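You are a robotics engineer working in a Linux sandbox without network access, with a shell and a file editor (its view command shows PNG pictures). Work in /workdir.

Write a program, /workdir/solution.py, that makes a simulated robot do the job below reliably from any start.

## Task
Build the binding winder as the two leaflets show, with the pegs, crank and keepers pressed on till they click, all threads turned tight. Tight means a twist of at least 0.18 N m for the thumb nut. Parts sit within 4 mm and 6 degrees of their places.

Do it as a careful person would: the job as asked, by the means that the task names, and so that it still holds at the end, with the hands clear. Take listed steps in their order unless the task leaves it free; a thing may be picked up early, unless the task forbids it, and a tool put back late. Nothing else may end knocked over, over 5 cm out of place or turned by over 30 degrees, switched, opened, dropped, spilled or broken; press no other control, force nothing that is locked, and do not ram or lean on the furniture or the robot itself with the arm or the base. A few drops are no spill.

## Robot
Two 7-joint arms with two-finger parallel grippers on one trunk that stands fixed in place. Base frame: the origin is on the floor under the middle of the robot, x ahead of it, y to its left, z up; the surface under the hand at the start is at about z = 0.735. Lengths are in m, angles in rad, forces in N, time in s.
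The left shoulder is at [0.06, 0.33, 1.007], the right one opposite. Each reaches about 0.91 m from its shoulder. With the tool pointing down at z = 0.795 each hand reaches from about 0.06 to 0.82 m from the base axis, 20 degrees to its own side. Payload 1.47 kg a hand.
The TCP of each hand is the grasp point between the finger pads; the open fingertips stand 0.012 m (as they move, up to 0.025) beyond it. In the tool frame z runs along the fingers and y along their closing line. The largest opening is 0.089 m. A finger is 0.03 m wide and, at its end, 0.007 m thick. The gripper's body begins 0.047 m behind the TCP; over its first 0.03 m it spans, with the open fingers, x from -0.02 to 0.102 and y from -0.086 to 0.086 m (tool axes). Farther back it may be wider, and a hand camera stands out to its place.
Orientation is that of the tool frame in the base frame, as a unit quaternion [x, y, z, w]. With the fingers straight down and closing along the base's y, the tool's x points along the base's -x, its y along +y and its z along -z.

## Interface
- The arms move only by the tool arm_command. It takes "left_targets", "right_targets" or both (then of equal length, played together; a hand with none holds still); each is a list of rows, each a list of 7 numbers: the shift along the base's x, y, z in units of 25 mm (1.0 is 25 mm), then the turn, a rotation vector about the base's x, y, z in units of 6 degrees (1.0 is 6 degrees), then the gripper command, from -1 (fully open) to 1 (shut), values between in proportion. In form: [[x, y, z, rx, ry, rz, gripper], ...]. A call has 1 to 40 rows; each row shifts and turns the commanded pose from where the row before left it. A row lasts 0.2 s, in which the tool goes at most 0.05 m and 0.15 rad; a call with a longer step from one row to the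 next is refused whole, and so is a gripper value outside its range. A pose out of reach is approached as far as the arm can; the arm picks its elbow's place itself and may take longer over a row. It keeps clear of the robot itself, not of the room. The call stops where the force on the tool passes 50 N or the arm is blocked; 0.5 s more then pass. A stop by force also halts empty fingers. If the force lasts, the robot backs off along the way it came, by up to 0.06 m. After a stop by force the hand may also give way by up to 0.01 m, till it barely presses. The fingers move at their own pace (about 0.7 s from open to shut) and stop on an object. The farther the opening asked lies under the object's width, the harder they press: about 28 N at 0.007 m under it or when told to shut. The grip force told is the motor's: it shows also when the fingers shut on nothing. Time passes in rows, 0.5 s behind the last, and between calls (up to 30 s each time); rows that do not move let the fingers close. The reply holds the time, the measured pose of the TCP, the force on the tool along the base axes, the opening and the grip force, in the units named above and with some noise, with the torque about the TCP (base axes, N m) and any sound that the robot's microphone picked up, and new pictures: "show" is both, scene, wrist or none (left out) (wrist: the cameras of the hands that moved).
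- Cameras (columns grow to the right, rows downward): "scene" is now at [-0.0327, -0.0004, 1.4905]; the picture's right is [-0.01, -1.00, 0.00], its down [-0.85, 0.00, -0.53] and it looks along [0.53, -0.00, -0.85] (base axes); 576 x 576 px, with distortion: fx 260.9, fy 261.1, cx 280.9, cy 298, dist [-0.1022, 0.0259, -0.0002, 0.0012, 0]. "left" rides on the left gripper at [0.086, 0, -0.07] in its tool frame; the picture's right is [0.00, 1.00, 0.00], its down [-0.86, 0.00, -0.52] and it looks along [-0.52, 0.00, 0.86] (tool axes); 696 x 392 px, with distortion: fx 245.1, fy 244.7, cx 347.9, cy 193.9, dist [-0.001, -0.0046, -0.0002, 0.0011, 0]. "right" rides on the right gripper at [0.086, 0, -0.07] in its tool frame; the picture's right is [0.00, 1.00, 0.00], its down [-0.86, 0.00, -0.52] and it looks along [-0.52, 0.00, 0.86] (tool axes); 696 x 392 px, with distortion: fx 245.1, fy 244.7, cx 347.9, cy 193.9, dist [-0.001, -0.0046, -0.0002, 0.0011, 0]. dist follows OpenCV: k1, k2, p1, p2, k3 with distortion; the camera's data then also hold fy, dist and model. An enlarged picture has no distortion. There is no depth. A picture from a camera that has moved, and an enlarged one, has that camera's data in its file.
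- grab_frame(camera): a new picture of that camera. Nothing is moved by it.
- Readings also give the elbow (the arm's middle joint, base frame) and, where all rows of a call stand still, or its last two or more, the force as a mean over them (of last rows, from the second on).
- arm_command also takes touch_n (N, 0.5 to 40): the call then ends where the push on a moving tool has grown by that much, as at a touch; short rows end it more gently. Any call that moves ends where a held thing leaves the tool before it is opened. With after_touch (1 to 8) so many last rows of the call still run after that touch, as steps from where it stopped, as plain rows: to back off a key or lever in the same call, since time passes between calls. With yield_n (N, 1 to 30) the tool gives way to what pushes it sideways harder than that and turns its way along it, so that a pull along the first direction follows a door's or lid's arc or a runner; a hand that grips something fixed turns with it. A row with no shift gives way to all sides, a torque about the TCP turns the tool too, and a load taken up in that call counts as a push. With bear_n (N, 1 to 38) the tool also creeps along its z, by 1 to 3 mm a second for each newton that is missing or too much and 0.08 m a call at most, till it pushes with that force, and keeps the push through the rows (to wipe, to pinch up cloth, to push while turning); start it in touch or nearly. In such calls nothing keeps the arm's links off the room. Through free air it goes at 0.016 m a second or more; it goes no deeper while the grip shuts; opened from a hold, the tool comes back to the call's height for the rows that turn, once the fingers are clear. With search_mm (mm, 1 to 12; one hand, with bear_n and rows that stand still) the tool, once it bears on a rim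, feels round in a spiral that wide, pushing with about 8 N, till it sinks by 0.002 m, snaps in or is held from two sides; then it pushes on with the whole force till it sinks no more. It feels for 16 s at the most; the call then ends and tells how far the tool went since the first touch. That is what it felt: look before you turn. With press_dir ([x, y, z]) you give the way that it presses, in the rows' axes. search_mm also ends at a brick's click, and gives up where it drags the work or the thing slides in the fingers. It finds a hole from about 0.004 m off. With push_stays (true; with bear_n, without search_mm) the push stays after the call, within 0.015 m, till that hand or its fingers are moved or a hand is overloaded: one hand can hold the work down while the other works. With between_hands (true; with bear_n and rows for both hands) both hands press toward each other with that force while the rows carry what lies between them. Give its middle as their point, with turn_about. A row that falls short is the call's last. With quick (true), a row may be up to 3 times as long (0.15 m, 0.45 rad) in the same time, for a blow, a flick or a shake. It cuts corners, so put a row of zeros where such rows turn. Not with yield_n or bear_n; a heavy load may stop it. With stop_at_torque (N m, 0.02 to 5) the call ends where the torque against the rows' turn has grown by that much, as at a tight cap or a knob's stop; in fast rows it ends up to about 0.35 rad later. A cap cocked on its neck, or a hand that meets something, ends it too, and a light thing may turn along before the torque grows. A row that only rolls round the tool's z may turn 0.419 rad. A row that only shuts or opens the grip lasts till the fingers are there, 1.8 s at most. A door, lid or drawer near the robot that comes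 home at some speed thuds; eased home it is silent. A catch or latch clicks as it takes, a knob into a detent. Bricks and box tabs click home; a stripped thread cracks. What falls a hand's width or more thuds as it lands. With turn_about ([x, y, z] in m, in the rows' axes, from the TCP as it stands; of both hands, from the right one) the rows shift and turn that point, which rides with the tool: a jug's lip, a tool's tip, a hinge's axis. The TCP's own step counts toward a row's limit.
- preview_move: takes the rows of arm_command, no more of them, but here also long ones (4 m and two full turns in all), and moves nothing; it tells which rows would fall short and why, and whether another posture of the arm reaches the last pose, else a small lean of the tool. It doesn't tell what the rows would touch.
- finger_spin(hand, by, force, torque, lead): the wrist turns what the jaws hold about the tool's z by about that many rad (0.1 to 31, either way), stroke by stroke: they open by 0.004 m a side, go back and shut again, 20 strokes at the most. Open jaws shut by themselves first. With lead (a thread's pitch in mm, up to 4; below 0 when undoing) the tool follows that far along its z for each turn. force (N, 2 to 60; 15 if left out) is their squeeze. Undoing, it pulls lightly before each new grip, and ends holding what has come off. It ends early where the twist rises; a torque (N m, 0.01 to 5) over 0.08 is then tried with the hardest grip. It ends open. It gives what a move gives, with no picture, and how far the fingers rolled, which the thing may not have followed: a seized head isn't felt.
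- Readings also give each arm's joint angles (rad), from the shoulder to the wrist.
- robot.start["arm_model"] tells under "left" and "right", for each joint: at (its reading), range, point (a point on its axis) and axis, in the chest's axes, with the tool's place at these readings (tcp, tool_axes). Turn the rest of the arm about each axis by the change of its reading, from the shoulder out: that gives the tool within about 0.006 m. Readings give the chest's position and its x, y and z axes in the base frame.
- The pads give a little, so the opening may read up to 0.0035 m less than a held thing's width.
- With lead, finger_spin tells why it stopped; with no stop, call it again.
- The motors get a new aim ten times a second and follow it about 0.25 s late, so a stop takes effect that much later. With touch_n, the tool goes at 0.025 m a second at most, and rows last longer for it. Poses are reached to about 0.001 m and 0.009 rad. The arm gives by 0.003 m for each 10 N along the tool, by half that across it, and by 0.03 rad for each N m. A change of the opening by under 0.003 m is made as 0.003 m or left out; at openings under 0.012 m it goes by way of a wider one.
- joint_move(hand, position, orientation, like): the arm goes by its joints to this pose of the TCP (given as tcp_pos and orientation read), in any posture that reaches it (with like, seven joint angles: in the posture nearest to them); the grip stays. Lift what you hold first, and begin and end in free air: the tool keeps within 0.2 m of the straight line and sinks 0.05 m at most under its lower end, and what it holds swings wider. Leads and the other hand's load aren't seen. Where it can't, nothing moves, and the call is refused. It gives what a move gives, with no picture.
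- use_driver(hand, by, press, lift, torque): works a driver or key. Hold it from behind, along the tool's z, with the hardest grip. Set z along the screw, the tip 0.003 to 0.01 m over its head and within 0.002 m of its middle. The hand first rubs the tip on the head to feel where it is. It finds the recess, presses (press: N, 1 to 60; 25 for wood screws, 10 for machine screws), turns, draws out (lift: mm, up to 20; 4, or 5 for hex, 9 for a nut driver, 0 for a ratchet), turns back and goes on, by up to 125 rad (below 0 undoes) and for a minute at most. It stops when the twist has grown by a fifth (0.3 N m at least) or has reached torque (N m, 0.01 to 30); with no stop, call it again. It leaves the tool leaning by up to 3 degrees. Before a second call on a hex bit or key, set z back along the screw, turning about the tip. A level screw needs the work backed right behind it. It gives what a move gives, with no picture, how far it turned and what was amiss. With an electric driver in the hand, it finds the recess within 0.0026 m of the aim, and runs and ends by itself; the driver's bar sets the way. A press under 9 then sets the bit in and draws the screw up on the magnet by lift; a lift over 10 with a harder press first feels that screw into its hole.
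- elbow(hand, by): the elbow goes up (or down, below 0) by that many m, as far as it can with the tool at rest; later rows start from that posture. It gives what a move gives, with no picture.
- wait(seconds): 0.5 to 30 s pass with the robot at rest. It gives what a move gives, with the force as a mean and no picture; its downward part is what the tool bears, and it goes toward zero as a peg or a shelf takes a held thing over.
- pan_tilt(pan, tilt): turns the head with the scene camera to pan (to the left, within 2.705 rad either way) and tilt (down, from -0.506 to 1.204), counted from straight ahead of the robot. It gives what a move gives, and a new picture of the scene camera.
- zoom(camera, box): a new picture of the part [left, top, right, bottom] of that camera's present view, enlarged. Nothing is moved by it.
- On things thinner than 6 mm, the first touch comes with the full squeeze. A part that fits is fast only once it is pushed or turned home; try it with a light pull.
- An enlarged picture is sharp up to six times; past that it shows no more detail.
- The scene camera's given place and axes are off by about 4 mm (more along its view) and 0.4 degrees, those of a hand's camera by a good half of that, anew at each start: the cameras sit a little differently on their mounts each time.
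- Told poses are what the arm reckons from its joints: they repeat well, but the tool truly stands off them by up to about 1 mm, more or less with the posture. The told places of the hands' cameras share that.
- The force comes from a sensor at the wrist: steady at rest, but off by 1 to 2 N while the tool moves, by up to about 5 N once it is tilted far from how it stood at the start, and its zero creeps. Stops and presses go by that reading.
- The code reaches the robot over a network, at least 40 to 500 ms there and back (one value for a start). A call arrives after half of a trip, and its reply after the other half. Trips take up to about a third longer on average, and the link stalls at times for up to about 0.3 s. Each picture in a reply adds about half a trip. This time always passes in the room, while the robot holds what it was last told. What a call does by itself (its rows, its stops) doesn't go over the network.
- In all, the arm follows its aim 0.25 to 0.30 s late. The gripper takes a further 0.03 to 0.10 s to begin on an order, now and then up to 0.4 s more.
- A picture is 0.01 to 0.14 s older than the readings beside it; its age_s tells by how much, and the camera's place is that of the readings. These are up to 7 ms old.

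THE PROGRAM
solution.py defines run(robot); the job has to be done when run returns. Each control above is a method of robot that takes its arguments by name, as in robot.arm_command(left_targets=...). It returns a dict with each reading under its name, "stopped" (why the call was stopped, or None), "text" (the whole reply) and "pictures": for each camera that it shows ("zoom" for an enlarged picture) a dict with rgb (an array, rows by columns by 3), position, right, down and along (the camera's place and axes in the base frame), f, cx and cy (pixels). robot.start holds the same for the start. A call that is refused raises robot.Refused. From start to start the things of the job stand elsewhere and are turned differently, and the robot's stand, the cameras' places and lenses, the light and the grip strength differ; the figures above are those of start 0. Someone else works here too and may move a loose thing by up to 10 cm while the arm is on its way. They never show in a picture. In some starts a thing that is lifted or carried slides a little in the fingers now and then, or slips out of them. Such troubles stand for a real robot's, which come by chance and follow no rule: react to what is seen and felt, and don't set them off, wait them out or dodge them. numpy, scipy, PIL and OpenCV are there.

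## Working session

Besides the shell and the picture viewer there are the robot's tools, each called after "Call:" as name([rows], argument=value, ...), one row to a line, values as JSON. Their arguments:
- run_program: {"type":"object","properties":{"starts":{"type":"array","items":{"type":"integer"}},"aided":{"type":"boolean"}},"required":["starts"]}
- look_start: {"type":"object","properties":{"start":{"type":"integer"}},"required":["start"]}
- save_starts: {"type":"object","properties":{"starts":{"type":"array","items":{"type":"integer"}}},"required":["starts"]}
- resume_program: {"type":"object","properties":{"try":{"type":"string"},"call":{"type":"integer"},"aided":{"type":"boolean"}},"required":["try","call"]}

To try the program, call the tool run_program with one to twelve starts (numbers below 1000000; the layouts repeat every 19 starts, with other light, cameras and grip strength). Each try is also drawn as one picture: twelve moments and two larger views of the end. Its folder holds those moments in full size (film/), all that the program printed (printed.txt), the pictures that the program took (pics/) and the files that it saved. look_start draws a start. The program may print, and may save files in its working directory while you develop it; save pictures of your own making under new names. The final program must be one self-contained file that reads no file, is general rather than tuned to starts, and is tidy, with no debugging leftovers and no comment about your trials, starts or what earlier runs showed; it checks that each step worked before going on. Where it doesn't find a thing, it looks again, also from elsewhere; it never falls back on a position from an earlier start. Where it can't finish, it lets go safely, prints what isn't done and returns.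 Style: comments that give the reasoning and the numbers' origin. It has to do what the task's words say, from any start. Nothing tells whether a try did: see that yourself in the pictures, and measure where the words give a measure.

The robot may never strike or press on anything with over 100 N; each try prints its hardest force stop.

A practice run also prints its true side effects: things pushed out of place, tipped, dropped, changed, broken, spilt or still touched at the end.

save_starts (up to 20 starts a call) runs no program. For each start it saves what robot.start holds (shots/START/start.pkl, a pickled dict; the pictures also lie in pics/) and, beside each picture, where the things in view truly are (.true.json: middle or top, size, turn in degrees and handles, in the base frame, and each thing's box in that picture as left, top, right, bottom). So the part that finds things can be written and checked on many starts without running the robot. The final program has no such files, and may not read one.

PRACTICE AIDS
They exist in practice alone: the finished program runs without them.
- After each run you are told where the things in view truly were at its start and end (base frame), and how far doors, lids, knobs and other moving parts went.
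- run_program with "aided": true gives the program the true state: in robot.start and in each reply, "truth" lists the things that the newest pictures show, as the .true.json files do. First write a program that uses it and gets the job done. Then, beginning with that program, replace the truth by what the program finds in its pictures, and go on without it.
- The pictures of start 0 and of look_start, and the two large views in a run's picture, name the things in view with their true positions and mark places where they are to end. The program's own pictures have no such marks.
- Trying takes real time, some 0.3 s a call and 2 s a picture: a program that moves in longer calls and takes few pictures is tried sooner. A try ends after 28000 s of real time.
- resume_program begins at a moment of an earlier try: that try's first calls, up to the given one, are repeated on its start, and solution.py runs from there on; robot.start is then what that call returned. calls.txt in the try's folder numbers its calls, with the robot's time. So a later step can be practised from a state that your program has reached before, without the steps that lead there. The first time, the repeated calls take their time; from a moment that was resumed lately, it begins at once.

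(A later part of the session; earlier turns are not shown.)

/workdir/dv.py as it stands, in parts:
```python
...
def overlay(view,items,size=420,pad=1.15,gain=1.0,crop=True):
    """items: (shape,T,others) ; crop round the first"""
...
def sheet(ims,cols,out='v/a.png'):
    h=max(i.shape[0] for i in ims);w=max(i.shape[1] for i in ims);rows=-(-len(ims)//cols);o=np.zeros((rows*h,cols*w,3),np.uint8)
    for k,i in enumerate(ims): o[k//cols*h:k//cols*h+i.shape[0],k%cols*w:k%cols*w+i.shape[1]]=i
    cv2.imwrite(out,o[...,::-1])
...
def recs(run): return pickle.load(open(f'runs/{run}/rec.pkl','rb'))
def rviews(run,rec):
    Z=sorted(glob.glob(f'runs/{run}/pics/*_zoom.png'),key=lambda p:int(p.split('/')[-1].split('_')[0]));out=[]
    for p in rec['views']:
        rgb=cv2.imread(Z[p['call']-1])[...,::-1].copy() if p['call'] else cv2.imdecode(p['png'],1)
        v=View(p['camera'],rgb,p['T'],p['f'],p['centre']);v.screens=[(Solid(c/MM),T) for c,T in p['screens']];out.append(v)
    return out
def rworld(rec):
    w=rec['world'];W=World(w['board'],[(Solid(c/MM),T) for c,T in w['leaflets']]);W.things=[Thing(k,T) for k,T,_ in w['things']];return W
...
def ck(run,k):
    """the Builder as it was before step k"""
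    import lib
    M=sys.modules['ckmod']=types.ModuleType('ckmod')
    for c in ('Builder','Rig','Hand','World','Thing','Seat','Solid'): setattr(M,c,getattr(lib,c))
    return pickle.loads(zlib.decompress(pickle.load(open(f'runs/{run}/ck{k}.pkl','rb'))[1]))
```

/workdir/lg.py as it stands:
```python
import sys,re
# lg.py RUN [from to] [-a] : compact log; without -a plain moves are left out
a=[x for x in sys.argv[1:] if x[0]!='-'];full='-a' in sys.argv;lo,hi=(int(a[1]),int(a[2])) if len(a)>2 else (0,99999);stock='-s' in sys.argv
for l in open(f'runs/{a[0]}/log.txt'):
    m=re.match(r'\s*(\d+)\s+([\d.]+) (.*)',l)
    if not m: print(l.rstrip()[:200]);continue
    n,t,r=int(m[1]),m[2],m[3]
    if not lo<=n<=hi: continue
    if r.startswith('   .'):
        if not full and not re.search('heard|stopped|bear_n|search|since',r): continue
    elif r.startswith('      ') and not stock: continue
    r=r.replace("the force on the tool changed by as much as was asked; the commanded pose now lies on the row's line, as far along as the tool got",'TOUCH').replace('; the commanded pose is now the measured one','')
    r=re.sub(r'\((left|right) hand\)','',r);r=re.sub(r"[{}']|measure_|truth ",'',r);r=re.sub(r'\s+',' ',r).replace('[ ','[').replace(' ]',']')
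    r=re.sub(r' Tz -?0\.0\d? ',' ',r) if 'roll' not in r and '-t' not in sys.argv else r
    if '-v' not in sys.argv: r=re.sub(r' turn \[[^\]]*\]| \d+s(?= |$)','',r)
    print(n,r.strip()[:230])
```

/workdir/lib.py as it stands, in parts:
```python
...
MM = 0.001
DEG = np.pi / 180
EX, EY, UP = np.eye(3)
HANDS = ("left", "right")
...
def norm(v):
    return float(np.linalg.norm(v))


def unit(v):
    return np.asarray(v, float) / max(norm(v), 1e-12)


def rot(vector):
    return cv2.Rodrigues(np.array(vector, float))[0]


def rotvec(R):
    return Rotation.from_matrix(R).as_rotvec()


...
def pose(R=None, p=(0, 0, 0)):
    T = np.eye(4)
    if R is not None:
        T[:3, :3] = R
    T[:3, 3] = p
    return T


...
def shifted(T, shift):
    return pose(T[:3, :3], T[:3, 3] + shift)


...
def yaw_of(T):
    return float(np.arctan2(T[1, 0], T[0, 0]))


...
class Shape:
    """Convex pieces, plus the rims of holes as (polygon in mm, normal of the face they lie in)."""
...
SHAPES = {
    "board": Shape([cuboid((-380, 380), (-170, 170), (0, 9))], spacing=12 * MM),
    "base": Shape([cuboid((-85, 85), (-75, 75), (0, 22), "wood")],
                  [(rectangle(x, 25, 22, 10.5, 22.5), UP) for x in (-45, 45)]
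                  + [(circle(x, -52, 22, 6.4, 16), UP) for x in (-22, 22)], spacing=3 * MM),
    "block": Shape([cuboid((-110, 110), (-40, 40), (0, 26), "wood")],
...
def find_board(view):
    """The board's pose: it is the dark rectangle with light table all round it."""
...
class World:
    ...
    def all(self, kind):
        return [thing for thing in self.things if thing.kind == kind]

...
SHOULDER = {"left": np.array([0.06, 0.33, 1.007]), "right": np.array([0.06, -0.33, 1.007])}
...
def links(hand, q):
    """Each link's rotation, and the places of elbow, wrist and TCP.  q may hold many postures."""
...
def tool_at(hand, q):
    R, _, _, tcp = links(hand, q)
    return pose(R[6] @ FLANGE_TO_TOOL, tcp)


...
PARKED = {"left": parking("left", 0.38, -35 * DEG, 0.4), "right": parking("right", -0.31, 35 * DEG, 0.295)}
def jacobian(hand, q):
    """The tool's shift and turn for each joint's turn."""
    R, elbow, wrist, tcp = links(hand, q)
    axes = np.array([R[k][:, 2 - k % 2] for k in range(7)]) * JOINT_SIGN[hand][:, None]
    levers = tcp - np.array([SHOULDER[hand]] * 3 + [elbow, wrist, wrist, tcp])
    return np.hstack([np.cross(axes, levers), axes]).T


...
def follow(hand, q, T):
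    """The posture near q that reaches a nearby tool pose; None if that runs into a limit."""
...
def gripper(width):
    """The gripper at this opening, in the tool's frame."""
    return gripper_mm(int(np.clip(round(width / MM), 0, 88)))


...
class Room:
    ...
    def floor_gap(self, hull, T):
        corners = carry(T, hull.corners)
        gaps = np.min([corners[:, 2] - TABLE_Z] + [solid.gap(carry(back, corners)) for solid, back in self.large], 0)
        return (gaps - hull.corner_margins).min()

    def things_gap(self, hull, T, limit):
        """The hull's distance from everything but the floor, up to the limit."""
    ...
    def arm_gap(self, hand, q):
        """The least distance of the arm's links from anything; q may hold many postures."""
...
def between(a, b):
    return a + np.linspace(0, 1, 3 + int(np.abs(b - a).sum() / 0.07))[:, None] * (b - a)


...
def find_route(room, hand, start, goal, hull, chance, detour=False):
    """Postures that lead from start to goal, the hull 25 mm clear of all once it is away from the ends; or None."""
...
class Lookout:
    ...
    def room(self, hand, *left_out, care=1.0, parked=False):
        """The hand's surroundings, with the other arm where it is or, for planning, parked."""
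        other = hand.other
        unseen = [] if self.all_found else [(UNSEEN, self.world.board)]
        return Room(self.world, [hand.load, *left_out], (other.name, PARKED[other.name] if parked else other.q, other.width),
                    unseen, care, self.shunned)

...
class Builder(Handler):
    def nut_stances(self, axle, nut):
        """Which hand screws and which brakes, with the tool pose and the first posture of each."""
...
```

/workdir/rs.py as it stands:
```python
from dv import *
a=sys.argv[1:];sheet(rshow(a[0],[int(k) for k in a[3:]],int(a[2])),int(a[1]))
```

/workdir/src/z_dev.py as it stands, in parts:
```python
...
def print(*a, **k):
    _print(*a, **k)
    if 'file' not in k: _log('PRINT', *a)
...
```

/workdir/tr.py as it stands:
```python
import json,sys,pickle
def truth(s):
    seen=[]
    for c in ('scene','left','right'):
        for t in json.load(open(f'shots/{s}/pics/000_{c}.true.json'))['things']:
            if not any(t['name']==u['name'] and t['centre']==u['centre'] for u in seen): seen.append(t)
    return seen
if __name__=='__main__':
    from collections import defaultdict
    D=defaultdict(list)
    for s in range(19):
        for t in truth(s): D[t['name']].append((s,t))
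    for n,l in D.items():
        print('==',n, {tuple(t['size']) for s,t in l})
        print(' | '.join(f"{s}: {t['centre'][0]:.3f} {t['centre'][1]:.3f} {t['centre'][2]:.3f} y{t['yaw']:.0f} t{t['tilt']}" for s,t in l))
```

```bash
cd /workdir && cat > t30.py <<'E'
from dv import *
R=recs('022_start46');ims=[]
for k in (61,67):
    r=R[k];W=rworld(r);v=rviews('022_start46',r)[0]
    items=[(SHAPES['peg'],r['after'])]+[(Shape([s],spacing=3*MM),T) for s,T in W.leaflets]+[(Shape(SHAPES['board'].solids,spacing=3*MM),W.board)]
    ims.append(overlay(v,items,700,crop=False,gain=1.3))
print(W.leaflets[0][0].corners*1000,W.leaflets[0][1],r['after'])
sheet(ims,2)
E
python3 t30.py; cat src/e_find.py
```

```text
[[-210.      0.      0.  ]
 [-210.    152.    263.27]
 [-210.    195.      0.  ]
 [ 210.      0.      0.  ]
 [ 210.    152.    263.27]
 [ 210.    195.      0.  ]] [[-0.05  1.    0.    0.75]
 [-1.   -0.05  0.    0.19]
 [ 0.    0.    1.    0.73]
 [ 0.    0.    0.    1.  ]] [[ 0.88 -0.29  0.38  0.72]
 [ 0.37 -0.08 -0.92  0.04]
 [ 0.3   0.95  0.04  0.74]
 [ 0.    0.    0.    1.  ]]


# ---------------------------------------------------------------------------------------------
# Finding the board and the leaflets
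# ---------------------------------------------------------------------------------------------

LEAFLET_LEAN = 30 * DEG
# Width, height and the heavily inked patches (left, right, bottom, top; mm from the middle of the foot).
LEAFLETS = [(420, 304, [(-196, 30, 281, 299), (-190, -107, 178, 208), (-90, 40, 25, 55), (-60, 28, 55, 120),
                        (62, 180, 13, 118), (52, 180, 126, 140), (28, 78, 195, 232)]),
            (360, 274, [(-175, 92, 249, 267), (-160, -104, 144, 160), (-64, -34, 190, 212), (-53, 12, 28, 76),
                        (66, 146, 20, 100), (42, 158, 112, 124)])]


def find_board(view):
    """The board's pose: it is the dark rectangle with light table all round it."""
    step, rim = 4 * MM, 3
    pattern = np.pad(np.zeros((85, 190), np.float32), rim, constant_values=1)
    pattern[2 * rim:-2 * rim, 2 * rim:-2 * rim] = np.nan
    pattern = (pattern == 1) / np.sum(pattern == 1) - (pattern == 0) / np.sum(pattern == 0)
    brightness, found = view.level(0).mean(2), []
    for yaw in np.arange(-120, -59, 1.5) * DEG:
        across, down = heading(yaw) * step, heading(yaw - np.pi / 2) * step
        origin = np.array([0.48, 0.08, BOARD_Z]) - 180 * across - 110 * down
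        flat = view.flatten(brightness, origin, across, down, (360, 220))
        _, merit, _, (u, v) = cv2.minMaxLoc(cv2.matchTemplate(flat, pattern.astype(np.float32), cv2.TM_CCORR))
        middle = origin + (u + rim + 94.5) * across + (v + rim + 42) * down
        found.append((merit, pose(rot(UP * yaw), middle - 9 * MM * UP)))
    merit, T = max(found, key=lambda f: f[0])
    T, share = fit([view], SHAPES["board"], T, near_pose(SHAPES["board"], T, 0.01, (0.01, 0.01, 0.05)), 6 * MM)
    if merit < 0.15 or share < 0.35:
        raise Setback("the project board is not in view")
    return pose(rot(UP * yaw_of(T)), [T[0, 3], T[1, 3], TABLE_Z])


def find_leaflet(view, board, width, height, patches):
    """A leaflet as a solid wedge with its pose, found by where it carries ink; None if it is not seen."""
    step = 5
    pattern = np.zeros((height // step, width // step), np.float32)
    for left, right, bottom, top in patches:
        pattern[(height - top) // step:(height - bottom) // step,
                (left + width // 2) // step:(right + width // 2) // step] = 1
    ink = cv2.GaussianBlur(-view.level(0).min(2), (0, 0), 3)

    def match(yaw, depth):
        across, back = heading(yaw), heading(yaw + np.pi / 2)
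        down = -UP * np.cos(LEAFLET_LEAN) - back * np.sin(LEAFLET_LEAN)
        foot = board[:3, 3] + back * depth - across * 0.6
        flat = view.flatten(ink, foot - down * height * MM, across * step * MM, down * step * MM, (280, len(pattern)))
        _, merit, _, (u, _) = cv2.minMaxLoc(cv2.matchTemplate(flat, pattern, cv2.TM_CCOEFF_NORMED))
        return merit, yaw, depth, foot + across * (u * step + width / 2) * MM

    best = max((match(yaw_of(board) + a * DEG, d) for a in range(-28, 29, 4) for d in np.arange(0.05, 0.5, 0.012)),
               key=lambda m: m[0])
    for turn, shift in ((2 * DEG, 6 * MM), (1 * DEG, 3 * MM)):
        best = max((match(best[1] + a * turn, best[2] + d * shift) for a in range(-2, 3) for d in range(-4, 5)),
                   key=lambda m: m[0])
    if best[0] < 0.5:
        return None
    profile = [(0, 0), (height * np.sin(LEAFLET_LEAN), height * np.cos(LEAFLET_LEAN)), (195, 0)]
    return Solid([(x, y, z) for x in (-width / 2, width / 2) for y, z in profile]), pose(rot(UP * best[1]), best[3])
```

View /workdir/v/a.png

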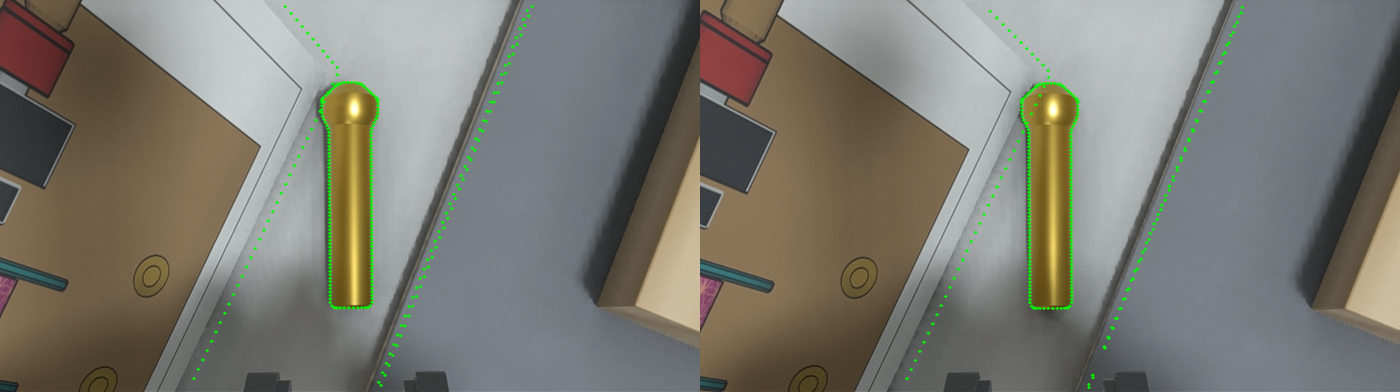

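```bash
cd /workdir && cat > t31.py <<'E'
from dv import *
for f in sorted(glob.glob('runs/0[12][92]_start*/ck1.pkl')):
    run=f.split('/')[1];W=ck(run,1).world;s=int(run.split('start')[1])
    R=recs(run);t=[t for r in R for t in (r.get('truth') or []) if t['name']=='winder project board']
    if not t: print(run,'?');continue
    t=t[0];T=pose(rot(UP*t['yaw']*DEG),t['centre']);d=(W.board[:2,3]-np.array(t['centre'][:2]))*1000
    print(run,d,round(yaw_of(W.board)/DEG,2),t['yaw'],t.get('size'))
E
python3 t31.py
```

```text
019_start10 [-0.07  0.29] -90.05 -90.0 [0.76, 0.34, 0.009]
019_start2 [-2.32  0.26] -90.07 -90.0 [0.76, 0.34, 0.009]
019_start3 [-1.15 -1.19] -89.59 -90.0 [0.76, 0.34, 0.009]
019_start4 [-0.13  0.16] -90.06 -90.0 [0.76, 0.34, 0.009]
019_start5 [-3.08 -0.01] -90.14 -90.0 [0.76, 0.34, 0.009]
019_start9 [0.49 0.48] -89.62 -90.0 [0.76, 0.34, 0.009]
022_start33 [-1.14  0.56] -90.43 -90.0 [0.76, 0.34, 0.009]
022_start38 [0.17 0.57] -89.05 -89.0 [0.76, 0.34, 0.009]
022_start39 [-1.32  1.46] -90.61 -90.0 [0.76, 0.34, 0.009]
022_start44 [-2.29  0.16] -90.06 -90.0 [0.76, 0.34, 0.009]
022_start45 [-1.16  0.23] -89.38 -89.0 [0.76, 0.34, 0.009]
022_start46 [-3.07  0.43] -90.05 -90.0 [0.76, 0.34, 0.009]
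022_start49 [-0.2   0.04] -89.35 -89.0 [0.76, 0.34, 0.009]
022_start50 [-2.27  0.4 ] -90.15 -90.0 [0.76, 0.34, 0.009]
022_start53 [ 0.72 -0.45] -90.07 -90.0 [0.76, 0.34, 0.009]
022_start54 [-2.33  0.72] -88.43 -89.0 [0.76, 0.34, 0.009]
022_start55 [-2.1   0.12] -90.03 -90.0 [0.76, 0.34, 0.009]
```

```bash
cd /workdir && cat > t31.py <<'E'
from dv import *
S=SHAPES['board'];sharp=S.sharp.copy()
for f in sorted(glob.glob('runs/0[12][92]_start*/ck1.pkl')):
    run=f.split('/')[1];R=recs(run);t=[t for r in R for t in (r.get('truth') or []) if t['name']=='winder project board'][0]
    r=[r for r in R if r['name']=='refind' and r['views'][0]['camera']=='scene'][0];v=rviews(run,r)[0];o=[]
    for sh in (sharp,sharp&False):
        S.sharp=sh;B=find_board(v);o.append((B[:2,3]-np.array(t['centre'][:2]))*1000)
    print(run,*o)
E
OMP_NUM_THREADS=1 python3 t31.py
```

```text
019_start10 [-0.07  0.29] [-0.01  0.28]
019_start2 [-2.32  0.26] [-0.01 -0.03]
019_start3 [-1.15 -1.19] [-0.19  0.35]
019_start4 [-0.13  0.16] [0.14 0.16]
019_start5 [-3.08 -0.01] [-0.32 -0.25]
019_start9 [0.49 0.48] [0.49 0.5 ]
022_start33 [-1.14  0.56] [ 0.34 -0.66]
022_start38 [0.17 0.57] [0.3  0.58]
022_start39 [-1.32  1.46] [-0.45 -0.55]
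022_start44 [-2.29  0.16] [-0.33 -0.06]
022_start45 [-1.16  0.23] [ 0.03 -0.63]
022_start46 [-3.07  0.43] [ 0.3  -0.03]
022_start49 [-0.2   0.04] [0.09 0.06]
022_start50 [-2.27  0.4 ] [0.02 0.14]
022_start53 [ 0.72 -0.45] [ 0.88 -0.46]
022_start54 [-2.33  0.72] [0.9  0.78]
022_start55 [-2.1   0.12] [0.21 0.  ]
```

```bash
cd /workdir && python3 lg.py 022_start49 | grep -B8 "no way was" | cut -c1-150 | tail -10; cat > t32.py <<'E'
from dv import *
b=ck('022_start46',5);nut=b.world.all('nut')[0];w,q,braking,bq=b.nut_stances(b.axle,nut)
low=follow(w.name,q,shifted(tool_at(w.name,q),-0.07*UP));b.rig.readings[w.name+'_joint angles']=low;b.rig.readings[w.name+'_grip_width']=.03
h=w.other;room=b.room(h);hull=gripper(0);print(w.name,q,bq,tool_at(h.name,bq))
def gaps(q):
    T=tool_at(h.name,q);return np.array([room.floor_gap(hull,T),room.things_gap(hull,T,.03),room.arm_gap(h.name,q)+.012])*1000
T=tool_at(h.name,bq);inward=unit((SHOULDER[h.name]-T[:3,3])*(1,1,0));print(gaps(bq))
for s in (0.07 * UP, 0.16 * UP, 0.1 * UP + 0.08 * inward, 0.06 * UP - 0.08 * T[:3, 2], -0.06 * T[:3, 2]):
    o=follow(h.name,bq,shifted(T,s));print(s,None if o is None else np.array([gaps(x).min() for x in between(bq,o)]).round(0), gaps(o))
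t0=time.time();print(find_route(room,h.name,PARKED[h.name],bq,hull,b.rig.chance),time.time()-t0)
E
OMP_NUM_THREADS=1 python3 t32.py
```

```text
342 INSERT peg
343 REFUSED joint_move joint_move was refused: it found no way there; nothing moved [-0.035, 0.091, 0.173, 2.34, 0.347, 1.11, 0.244] [-0.433, 0.211, 0
345 REFUSED joint_move joint_move was refused: it found no way there; nothing moved [0.316, -0.846, 0.148, 2.389, 0.272, 1.203, 1.286] [-0.433, 0.211,
348 REFUSED joint_move joint_move was refused: it found no way there; nothing moved [0.124, -0.974, 0.45, 2.634, -0.679, 1.014, 1.1] [-0.433, 0.211, 0
351 REFUSED joint_move joint_move was refused: it found no way there; nothing moved [0.262, -0.784, 0.049, 2.569, -0.298, 1.021, 1.859] [-0.433, 0.211
354 REFUSED joint_move joint_move was refused: it found no way there; nothing moved [-0.187, -0.12, -0.075, 2.199, -0.398, 0.55, 1.112] [-0.433, 0.211
357 REFUSED joint_move joint_move was refused: it found no way there; nothing moved [0.108, 0.044, -0.536, 2.232, -0.724, 0.649, 1.426] [-0.433, 0.211
360 REFUSED joint_move joint_move was refused: it found no way there; nothing moved [0.133, -0.403, -0.4, 2.257, -0.735, 1.094, 1.347] [-0.385, -1.231
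360 PRINT Trying again: no way was found for the left arm
right [ 0.37  0.45  0.06  1.55 -0.03  1.14 -2.7 ] [ 1.21  0.92 -0.12  1.35 -1.07  1.29  0.64] [[ 0.5  -0.39  0.77  0.51]
 [-0.87 -0.23  0.45 -0.15]
 [-0.   -0.89 -0.45  0.83]
 [ 0.    0.    0.    1.  ]]
[46.73 30.   26.46]
[0.   0.   0.07] [26. 27. 27. 26. 26. 26. 23.] [102.14  23.49  32.07]
[0.   0.   0.16] [26. 27. 28. 29. 28. 25. 20. 15. 16.  9.  0. -8.] [191.94  -6.07  -7.94]
[-0.05  0.06  0.1 ] [26. 29. 28. 26. 24. 25. 26. 24. 23. 22. 22. 19. 17. 14. 15. 18.] [145.71  17.62  26.52]
[-0.06 -0.04  0.1 ] [ 26.  26.  26.  26.  26.  25.  23.  20.  14.   4.  -7. -17.] [143.13  30.   -16.76]
[-0.05 -0.03  0.03] [26. 25. 24. 22. 21. 20. 18.] [78.98 30.   18.26]
None 7.065750598907471
```

```bash
cd /workdir && cat > t33.py <<'E'
from dv import *
import re
for f in sorted(glob.glob('runs/022_start*/log.txt')):
    L=open(f).read().split('\n');hand=None
    for i,l in enumerate(L):
        if 'REFUSED' in l:
            a,b=[np.array(eval(x)) for x in re.findall(r'\[[^\]]*\]',l)[-2:]]
            h=next(m[1] for x in L[i+1:] for m in [re.search(r'\. [ja] ([lr])',x)] if m);h={'l':'left','r':'right'}[h]
            Q=between(a,b);sig=[np.linalg.svd(jacobian(h,q)*np.repeat([1,.3],3)[:,None])[1][-1] for q in Q]
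            tcp=links(h,Q)[3];bow=np.linalg.norm(tcp-np.linspace(tcp[0],tcp[-1],len(tcp)),axis=1).max()
            print(f[10:17],l.split()[0],h[0],a.round(1),b.round(1),f'sig {sig[0]:.3f} {min(sig):.3f} {sig[-1]:.3f} bow {bow:.2f}',tcp[-1].round(2), '' if 'no way there' in l else l[40:140])
E
python3 t33.py | sed 's/  */ /g'
```

```text
tart33/ 657 l [-0.3 0.2 0.4 2.3 1.5 1.5 2.2] [-0.6 0.9 1.2 2.5 2.5 1.6 2. ] sig 0.142 0.106 0.106 bow 0.04 [ 0.48 -0.03 1.04] 
tart33/ 669 l [-0.8 1.3 0.8 2.9 2.4 1.3 2. ] [-1. 1.2 1.2 3. 2.7 1.2 2. ] sig 0.092 0.077 0.077 bow 0.01 [0.32 0.01 0.88] 
tart33/ 670 l [-0.8 1.3 0.8 2.9 2.4 1.3 2. ] [-1. 1.2 1.2 3. 2.7 1.2 2. ] sig 0.092 0.077 0.077 bow 0.01 [0.32 0.01 0.88] 
tart33/ 672 l [-1.1 1.5 0.9 2.9 2.4 1.1 1.8] [-1.2 1.5 1.2 3. 2.7 1. 1.7] sig 0.094 0.083 0.083 bow 0.00 [0.32 0.01 0.91] 
tart38/ 464 l [ 0.7 0.8 0.9 1.9 -1.3 1.8 2.7] [ 0.6 0.6 1. 1.9 -1.2 1.8 2.6] sig 0.119 0.108 0.108 bow 0.00 [ 0.31 -0.07 0.9 ] 
tart38/ 465 l [ 0.7 0.8 0.9 1.9 -1.3 1.8 2.7] [ 0.6 0.6 1. 1.9 -1.2 1.8 2.6] sig 0.119 0.108 0.108 bow 0.00 [ 0.31 -0.07 0.9 ] 
tart38/ 466 l [ 0.7 0.8 0.9 1.9 -1.3 1.8 2.7] [ 0.6 0.6 1. 1.9 -1.2 1.8 2.6] sig 0.119 0.108 0.108 bow 0.00 [ 0.31 -0.07 0.9 ] 
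tart45/ 525 l [ 0.5 -0.1 0.2 2.6 -0.4 0.4 -2.2] [ 0.7 0.5 0. 2.4 0.5 -1.1 -0.2] sig 0.073 0.015 0.099 bow 0.08 [0.57 0.04 0.95] 
tart45/ 528 l [ 0.1 -0.1 0. 1.9 -0.2 1. 2.2] [ 0.7 0.5 0. 2.4 0.5 -1.1 -0.2] sig 0.118 0.023 0.099 bow 0.11 [0.57 0.04 0.95] 
tart45/ 531 l [ 0.2 -0.3 -0.1 2.4 0.5 0.2 0.7] [ 0.7 0.2 0. 2.4 0.7 -0.8 -0.4] sig 0.059 0.014 0.073 bow 0.04 [0.57 0.04 1.04] 
tart45/ 536 l [ 0.2 -0.1 -0.1 2.2 0.5 0.5 0.7] [ 0.7 0.2 0. 2.4 0.7 -0.8 -0.4] sig 0.084 0.005 0.073 bow 0.05 [0.57 0.04 1.04] 
tart45/ 539 l [ 0.5 -0.5 0.6 2.7 -0.3 0.9 1.6] [ 0.6 0.1 0.3 2.5 0.1 -0.2 0.8] sig 0.115 0.007 0.011 bow 0.04 [ 0.42 -0.08 0.91] 
tart45/ 541 l [ 0.4 -0.4 0.3 2.6 0.4 0.2 1.2] [ 0.7 0.7 0. 2.3 0.5 -1.2 -0.1] sig 0.062 0.011 0.116 bow 0.04 [0.57 0.04 0.88] 
tart45/ 546 l [ 0.3 -0.1 -0.1 2.4 0.2 0.2 0.9] [ 0.7 0.2 0. 2.4 0.7 -0.8 -0.4] sig 0.052 0.001 0.073 bow 0.04 [0.57 0.04 1.04] 
tart46/ 743 r [0.2 0.3 0.1 1.8 0.1 0.9 2.5] [ 0.4 0.2 0.2 2.3 -0.7 -0.8 0.4] sig 0.108 0.026 0.067 bow 0.10 [0.47 0.12 1.05] 
tart46/ 745 r [ 0.2 -0.3 0.2 2.1 -0.2 0.1 1.7] [ 0.4 0.2 0.2 2.3 -0.7 -0.8 0.4] sig 0.052 0.009 0.067 bow 0.05 [0.47 0.12 1.05] 
tart49/ 343 l [-0. 0.1 0.2 2.3 0.3 1.1 0.2] [-0.4 0.2 0.2 2.2 -1.1 -0.5 0.7] sig 0.139 0.014 0.031 bow 0.12 [0.67 0.29 1.01] 
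tart49/ 345 l [ 0.3 -0.8 0.1 2.4 0.3 1.2 1.3] [-0.4 0.2 0.2 2.2 -1.1 -0.5 0.7] sig 0.145 0.002 0.031 bow 0.12 [0.67 0.29 1.01] 
tart49/ 348 l [ 0.1 -1. 0.4 2.6 -0.7 1. 1.1] [-0.4 0.2 0.2 2.2 -1.1 -0.5 0.7] sig 0.134 0.001 0.031 bow 0.07 [0.67 0.29 1.01] 
tart49/ 351 l [ 0.3 -0.8 0. 2.6 -0.3 1. 1.9] [-0.4 0.2 0.2 2.2 -1.1 -0.5 0.7] sig 0.147 0.001 0.031 bow 0.07 [0.67 0.29 1.01] 
tart49/ 354 l [-0.2 -0.1 -0.1 2.2 -0.4 0.6 1.1] [-0.4 0.2 0.2 2.2 -1.1 -0.5 0.7] sig 0.092 0.008 0.031 bow 0.05 [0.67 0.29 1.01] 
tart49/ 357 l [ 0.1 0. -0.5 2.2 -0.7 0.6 1.4] [-0.4 0.2 0.2 2.2 -1.1 -0.5 0.7] sig 0.094 0.010 0.031 bow 0.06 [0.67 0.29 1.01] 
tart49/ 360 l [ 0.1 -0.4 -0.4 2.3 -0.7 1.1 1.3] [-0.4 -1.2 -0.1 2.1 -0. 1.7 2.4] sig 0.131 0.131 0.145 bow 0.05 [0.17 0.42 1.27] 
tart50/ 541 r [ 0.2 -0. 0. 2.4 -0.8 -0.1 1.7] [-0.7 -0. 0.8 2.6 -1.3 -1.1 0.6] sig 0.008 0.001 0.089 bow 0.03 [ 0.4 -0.03 1.05] 
tart55/ 544 r [ 0.3 -0.2 -0.6 2.7 -1.3 -0.6 0.7] [ 0.8 0.2 -0.3 2.1 -1. 0.1 -0.4] sig 0.045 0.002 0.037 bow 0.04 [ 0.6 -0.03 0.95] 
```

```bash
cd /workdir && python3 lg.py 022_start54 | awk '/STEP 2/{p=1} /STEP 5/{p=0} p' | grep -v -E "TAKE|refind base" | cut -c1-190 | sed 's/the left tool went since the first touch/WENT/;s/the right tool went since the first touch/WENT/;s/stopped in row [0-9]* : //'
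```

```text
69 STEP 2 slide the roll on real 572
69 PLAN M9 roll r w56 tilt30 az77 c0.3 short0 open72 care1 -> r w56 tilt30 az30 c0.5 short0 open72 care1 seat real 624
72 M10 refind roll True share 0.81 moved [0.4 1.3 -0.1] | off [0.4 1.9 -0.] tilt 0.0/0 yaw 2.1/102.0
81 INSERT roll
93 M11 load roll share 0.85 moved [-0.7 0.6 0.3] | off [0. 1.4 0.1] tilt 1.0/1 yaw -149.5/55.0
93 M12 flat block share 0.89 moved [0. 1. 0.2] | off [1. 3.1 0.4] tilt 0.4/0 yaw 91.7/-89.0
93 M13 standing axle True share 0.71 moved [-0.3 0.3 -0.7] seat off [0.5 -0.4 -0.7] | off [0.8 1.9 -0.2] tilt 0.9/0 yaw -163.6/-28.0
99 . a r 34 touch_n: 4 [659.1 -245.7 818.6] F [0.3, -0.4, 0.6] w 55.6 TOUCH
103 M14 standing roll True share 0.91 moved [0.3 0.3 1.1] seat off [0.2 -0.4 0.7] | off [0.6 2.2 0.5] tilt 1.5/0 yaw -147.8/56.0
103 STEP 3 slide the disc on real 721
103 PLAN M15 disc r w25 tilt2 az145 c0.1 short0 open41 care1 -> r w25 tilt1 az51 c0.5 short0 open41 care1 seat real 723
106 M16 refind disc True share 0.73 moved [0.7 1.3 -0.8] | off [0.9 2.3 1.] tilt 1.6/0 yaw -0.8/-152.0
115 INSERT disc
127 M17 load disc share 0.72 moved [-0.9 1.5 1.] | off [-1.9 1.2 0.2] tilt 0.9/1 yaw -179.5/-44.0
127 M18 flat block share 0.84 moved [-0.9 -0.9 0.8] | off [0.1 2.2 1.3] tilt 1.0/0 yaw 91.6/-89.0
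127 M19 standing axle+roll True share 0.62 moved [1. 0.4 0.5] seat off [0.2 -0.1 -0.1] | off [-0.1 1.9 1.1] tilt 0.5/0 yaw -154.5/-29.0
133 . a r 26 touch_n: 4 [663.1 -239.1 915.] F [-0.3, 0.2, 0.7] w 25.9 TOUCH
134 . a r 21 touch_n: 7 [663.4 -238.7 915.] F [-0.3, 0.4, 1.1] w 25.9 TOUCH
135 . a r 2 bear_n: 10, search_mm: 4 [663.8 -238.6 914.7] F [-0.3, -0.1, 7.5] w 25.9 WENT: [0.0001, 0.0008, 0.0]
136 PRINT Trying again: the disc stuck 63 mm short of its place
144 M21 refind block True share 0.76 moved [0.9 -1. -1.1]
144 INSERT disc
156 M22 load disc share 0.68 moved [0.1 0.1 0.1] | off [1.1 0.5 -0.3] tilt 1.0/2 yaw -94.3/41.0
156 M23 flat block share 0.93 moved [-0.6 1.6 1.2] | off [0.5 2.8 1.3] tilt 0.2/0 yaw 91.7/-89.0
156 M24 standing axle+roll True share 0.66 moved [-1.2 -0.3 0.4] seat off [-0.2 0.3 0.2] | off [0.1 2.9 1.5] tilt 0.3/0 yaw -154.2/-29.0
162 . a r 27 touch_n: 4 [667.3 -245.7 915.1] F [-0.5, 0.5, 0.8] w 25.9 TOUCH
163 . a r 21 touch_n: 7 [667.8 -245.4 915.1] F [-0.4, 0.0, 0.8] w 25.9 TOUCH
164 . a r 2 bear_n: 10, search_mm: 4 [669.2 -245.3 914.9] F [-0.4, 0.0, 8.5] w 25.9 WENT: [0.0007, 0.0011, -0.0001]
165 PRINT Trying again: the disc stuck 63 mm short of its place
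174 M26 refind block True share 0.76 moved [0.6 -1.6 -1.2]
174 SET_DOWN
177 M27 load disc share 0.70 moved [-0.4 -0.1 0.] | off [-0.7 0.9 -0.5] tilt 0.7/2 yaw 179.9/-45.0
180 . a r 11 touch_n: 3 [469. -336.7 776.4] F [-0.4, 0.2, 0.7] w 25.9 TOUCH
183 PLAN M28 disc r w25 tilt0 az13 c0.1 short0 open41 care1 -> r w25 tilt1 az-61 c0.6 short0 open41 care1 seat real 1066
186 M29 refind disc True share 0.66 moved [1.5 0.3 0.7] | off [1. 1.1 1.2] tilt 2.1/0 yaw 179.9/-45.0
195 INSERT disc
207 M30 load disc share 0.72 moved [-1.3 1.3 1.3] | off [-0.3 4.3 0.3] tilt 0.4/2 yaw 70.5/-169.0
207 M31 flat block share 0.87 moved [-0.8 1.1 0.5] | off [0.4 2.3 0.6] tilt 1.9/0 yaw 91.5/-89.0
207 M32 standing axle+roll True share 0.69 moved [1.7 1.1 -0.7] seat off [0.4 0.9 -0.5] | off [-0.3 3.6 0.] tilt 0.9/0 yaw -155.8/-29.0
213 . a r 27 touch_n: 4 [667.3 -241.5 849.9] F [-0.2, 0.6, 0.7] w 25.1 TOUCH
217 M33 standing disc True share 0.77 moved [0.4 -0.4 0.2] seat off [0.4 0.7 0.3] | off [-0.3 3. 0.8] tilt 1.2/0 yaw 68.8/-171.0
217 STEP 4 put the thumb nut on real 1133
217 PLAN M34 nut l w30 tilt31 az-0 c0.8 short0 open46 care1 -> l w30 tilt61 az-51 c1.1 short0 open46 care1 seat real 1134
221 M35 refind nut True share 0.74 moved [1.8 -2.4 0.5] | off [0.2 -1.5 0.3] tilt 32.4/33 yaw -34.2/-57.0
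227 . a l 5 touch_n: 4 [751. 288. 773.] F [-0.4, -1.1, 2.0] w 40.5 TOUCH
229 INSERT nut
241 M36 load nut share 0.79 moved [0.9 -2.4 2.3] | off [-1.5 -1.6 -0.5] tilt 4.7/4 yaw -151.2/-114.0
241 M37 flat block share 0.83 moved [-0.6 -3.8 -0.1] | off [-0.2 -1.5 0.4] tilt 0.2/0 yaw 91.2/-89.0
241 M38 standing axle+disc True share 0.68 moved [-1.9 -1.7 0.4] seat off [1. -2. -0.1] | off [-1.1 -1.7 0.2] tilt 2.7/0 yaw 59.5/-29.0
247 . a l 24 touch_n: 4 [652. -234.7 907.6] F [0.2, -0.1, 0.9] w 29.2 TOUCH
248 . a l 15 touch_n: 7 [652.3 -234.7 907.7] F [-0.2, -0.2, 1.6] w 29.2 TOUCH
249 . a l 2 bear_n: 10, search_mm: 4 [654.2 -234.9 907.4] F [-0.1, -0.1, 8.0] w 28.9 WENT: [0.002, 0.0003, -0.0001]
250 PRINT Trying again: the nut stuck 41 mm short of its place
259 M40 refind block True share 0.74 moved [1.2 2.7 -0.3]
259 INSERT nut
271 M41 load nut share 0.91 moved [-0.1 -0.2 -0.2] | off [-0.7 -0.5 -1.] tilt 1.7/2 yaw -99.5/-68.0
271 M42 flat block share 0.85 moved [-1.3 -2.5 -0.2] | off [-0.2 -1.3 -0.1] tilt 0.1/0 yaw 91.3/-89.0
271 M43 standing axle+disc True share 0.74 moved [-0.1 -0.1 -0.2] seat off [-1.8 1.4 -0.4] | off [-1.2 -1.8 -0.5] tilt 1.2/0 yaw 53.9/-30.0
279 M44 standing nut True share 0.86 moved [1.4 -0.6 0.8] seat off [0.7 -1.5 0.4] | off [-1.6 -1.5 -0.] tilt 1.2/0 yaw -94.8/-65.0
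```

```bash
cd /workdir && grep -A1 -E "CALIBRATE_HEAD" runs/022_start54/log.txt | head -1;  grep -E "'scene': " runs/022_start54/log.txt | tail -1 | cut -c1-330; grep -E " M[0-3] " runs/022_start54/log.txt | cut -c1-200; python3 rs.py 022_start54 4 390 22 24
```

```text
  31   52.9 CALIBRATE_HEAD
  38   55.6       {'scene': (array([ 4.5, -2.9, -4.5]), array([1.1, 2.9, 3.2])), 'right': (array([-1. ,  1.6,  3.3]), array([ 4.2, -1.2, -0.3])), 'left': (array([ 0.3, -1. , -0.3]), array([2. , 1.4, 0.6]))}
  14   28.0  M0 refind base True share 0.87 moved [  6.9 -10.8   0.4] turn [ 0.4 -0.1 -0.7]  1s | truth off [ 2.3 -2.   0.6] tilt 0.2/0 yaw -88.6/-89.0
  25   46.1  M1 refind block True share 0.71 moved [ 3.8 -7.8  0.8] turn [-0.2  0.6 -0.8]  1s | truth off [0.7 3.8 1.2] tilt 0.4/0 yaw 91.6/-89.0
  38   55.6  M2 refind base True share 0.92 moved [0. 0. 0.] turn [0. 0. 0.]  5s | truth off [0.2 0.7 0.1] tilt 0.1/0 yaw -88.4/-89.0
  38   55.6  M3 refind block True share 0.85 moved [ 0.  0. -0.] turn [ 0. -0.  0.]  116s 
```

View /workdir/v/a.png

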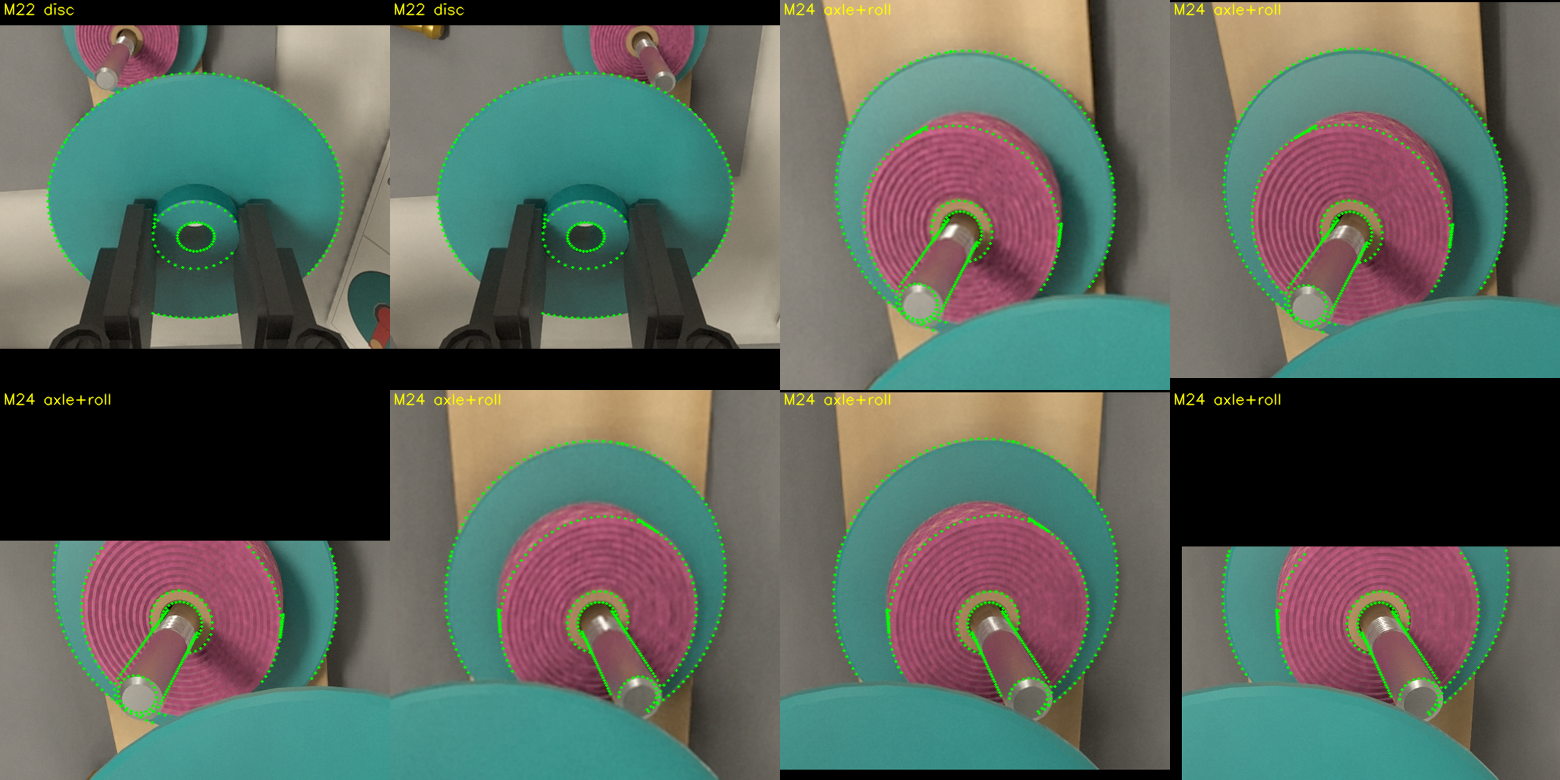

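```bash
cd /workdir && for f in runs/0[12][92]_start*/log.txt; do awk -v f=$f '/INSERT/{k=$4} /search_mm/{getline n; i=index($0,"first touch"); print substr(f,6,11),k,substr($0,i+12,60), (n ~ /PRINT/ ? "FAIL":"")}' $f; done; cat > t34.py <<'E'
from dv import *
import re
# error of held parts minus error of what they go on, in the tool's frame; and the calibrations
for f in sorted(glob.glob('runs/0[12][92]_start*/log.txt')):
    run=f.split('/')[1];L=open(f).read().split('\n');out=[];load=None
    if not glob.glob(f'runs/{run}/ck1.pkl'): continue
    C=ck(run,1).rig.corrections
    for i,l in enumerate(L):
        m=re.search(r'measure_(load|flat|standing) (\S+).*truth off \[(.*?)\]',l)
        if 'INSERT' in l: load='wait'
        if m and load is not None:
            e=np.array(m[3].split(),float)
            if m[1]=='load': load=(m[2],e)
            elif load!='wait' and 'measure_' not in L[i+1]: out.append(f"{load[0][:2]}{norm((load[1]-e)[:2]):.1f}");load=None
    print(run,*out,'|',*[f"{h[0]}{(C[h][:3,3]*1000).round(1)}{(rotvec(C[h][:3,:3])/DEG).round(2)}" for h in HANDS])
E
python3 t34.py | sed 's/  */ /g'
```

```text
019_start10 keeper  [0.0001, -0.0011, -0.005] stopped in row 2 (left hand): it  
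019_start4/ axle  [0.0009, 0.0005, -0.0006] 
019_start5/ peg  [-0.0028, 0.0008, -0.0122] stopped in row 2 (left hand): it 
019_start9/ keeper  [-0.0009, 0.0001, -0.0054] hardest press of base, trunk or  
022_start33 crank  [0.0014, 0.0016, -0.0003] 
022_start33 peg  [-0.0007, -0.0008, -0.0068] heard: snap stopped in row 2 (r 
022_start39 keeper  [0.0001, -0.0005, -0.0001] 
022_start44 peg  [-0.0003, -0.0003, -0.0054] stopped in row 2 (right hand):  
022_start44 upright  [-0.0001, 0.0003, -0.0004] 
022_start45 peg  [-0.0027, -0.002, -0.0122] stopped in row 2 (right hand): i 
022_start50 peg  [0.0018, 0.0031, -0.0099] stopped in row 2 (right hand): it 
022_start50 upright  [-0.0003, 0.0004, -0.0006] 
022_start54 disc  [0.0001, 0.0008, 0.0] 
022_start54 disc  [0.0007, 0.0011, -0.0001] 
022_start54 nut  [0.002, 0.0003, -0.0001] 
022_start54 peg  [-0.0021, 0.0006, -0.0053] stopped in row 2 (right hand): i 
022_start54 peg  [0.0001, -0.0014, -0.0116] stopped in row 2 (right hand): i 
022_start55 peg  [-0.0021, 0.001, -0.0053] 
019_start10 ax0.9 ro0.3 di2.2 nu0.9 cr1.5 pe1.4 pe0.0 up0.9 up1.1 re0.3 ke0.6 ke0.8 | l[-1.7 2.3 -3.5][-0.01 -0.03 0.05] r[ 1.1 2.3 -7.1][-0.27 0.37 0.17]
019_start2 ax0.1 ro0.5 di0.5 nu1.2 cr0.9 pe0.5 | l[-1.5 2. 1.6][-0. -0.01 0.03] r[ 1.6 0.5 -4. ][0.02 0.19 0.04]
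019_start3 ax0.5 ro1.0 di1.7 nu1.3 cr0.4 pe1.0 pe0.9 up0.9 | l[ 1.4 -0.4 1.1][ 0. -0.06 0. ] r[ 0.1 0.7 -2.7][-0.08 0.02 0.01]
019_start4 ax0.6 ro0.4 di0.9 nu1.5 cr0.9 pe0.9 pe1.7 up1.3 up2.4 re0.7 re0.8 ke0.3 ke0.3 | l[-1.1 -0.4 -4.2][0.1 0.03 0.02] r[ 2. 1.6 -3.6][ 0.12 0. -0.02]
019_start5 ax1.1 ro0.9 di0.7 nu0.4 cr0.6 pe0.5 pe0.2 up2.3 up0.7 re1.7 ke0.6 ke0.1 | l[-0.5 2.4 -0.3][0.09 0.11 0.08] r[ 1.2 -1.3 -2.9][-0. -0.07 -0.09]
019_start9 ax0.2 ro0.5 di1.2 nu1.0 cr1.6 pe1.7 pe0.4 up0.2 up0.9 re0.4 re0.4 ke0.8 ke0.2 | l[1.3 0.9 0.9][-0.21 0.05 0.02] r[0.9 0.1 6.7][0.15 0.19 0.09]
022_start33 ax0.1 ro1.2 di2.2 nu1.5 cr3.8 cr0.5 pe0.8 pe0.3 up0.4 up1.5 re1.0 ke1.1 ke0.7 | l[ 0.4 1.9 -1.9][-0.13 0.11 0.05] r[-3.8 1.7 -1.3][ 0.13 -0.12 0.02]
022_start38 ax1.2 ro0.3 di0.6 nu1.9 cr0.6 pe0.6 pe0.5 up1.5 up0.8 re2.2 | l[ 0.8 -1.4 0.3][ 0.1 -0.04 -0.03] r[ 0.7 0.6 -1.8][ 0.18 0.05 -0.04]
022_start39 ax1.0 ro0.8 di0.1 nu1.2 cr0.9 pe1.1 pe1.6 up1.2 up0.1 re0.5 ke0.9 ke0.9 | l[-0. 0.5 -2. ][-0.03 0.09 0.04] r[ 2. 1.3 -5.9][-0.06 -0.06 -0.1 ]
022_start44 ax1.2 ro0.9 di1.3 nu0.3 cr0.4 pe1.4 pe0.8 up0.7 up2.0 re0.2 ke1.2 ke0.6 | l[ 0.3 3. -2.7][-0.07 -0.05 -0. ] r[ 2.8 2. -3. ][-0.01 -0.25 -0.24]
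022_start45 ax0.3 ro0.4 di0.9 nu2.2 cr1.4 pe1.9 pe1.1 up0.9 up0.3 re12.4 | l[-1.2 0.2 -0. ][-0.11 0.01 0.08] r[-2. 1.8 6.7][-0.1 -0.16 -0.04]
022_start46 ax1.0 ro0.2 di1.0 nu1.5 cr0.3 pe0.8 pe0.6 up1.6 up1.4 re2.0 | l[ 2.4 0.8 -2.2][0.01 0.23 0.08] r[ 1.9 -0. 0.6][-0.21 -0.01 -0.05]
022_start49 ax1.1 ro0.8 di0.9 nu0.4 cr0.4 pe0.9 pe0.2 up1.0 up1.3 re0.8 ke0.8 ke0.3 | l[ 0.9 0.6 -1. ][-0.1 -0.04 -0.02] r[-0.6 0.8 -1.1][0.15 0.17 0.08]
022_start50 ax1.1 ro0.6 di0.8 nu1.1 cr0.1 pe2.0 pe2.3 up2.3 up1.9 re0.9 | l[-0.7 2.1 -0.5][0.31 0.1 0.1 ] r[ 0.4 1.1 -3.6][0.26 0.08 0.04]
022_start53 ax0.4 ro0.4 di0.9 nu0.5 cr1.0 pe1.4 pe0.9 up1.0 up0.8 re1.3 | l[-0.2 0.4 0.4][-0.05 -0.01 -0.01] r[3. 1.7 1.9][ 0.16 -0.12 -0.13]
022_start54 ax1.7 ro0.9 di1.9 di2.6 di0.7 nu0.4 nu1.4 cr0.6 pe1.9 pe2.8 up0.9 up1.5 re1.1 ke0.5 ke0.5 | l[ 0.3 -1. -0.3][0.2 0.14 0.06] r[-1. 1.6 3.3][ 0.42 -0.12 -0.03]
022_start55 ax0.4 ro0.3 di0.8 nu1.1 cr0.6 pe1.3 pe1.3 up0.6 up1.7 re0.3 ke0.9 ke0.5 | l[-0.8 2.5 -0.1][0. 0.1 0.09] r[-0.4 -1.9 4.9][ 0.03 -0.15 -0.07]
```

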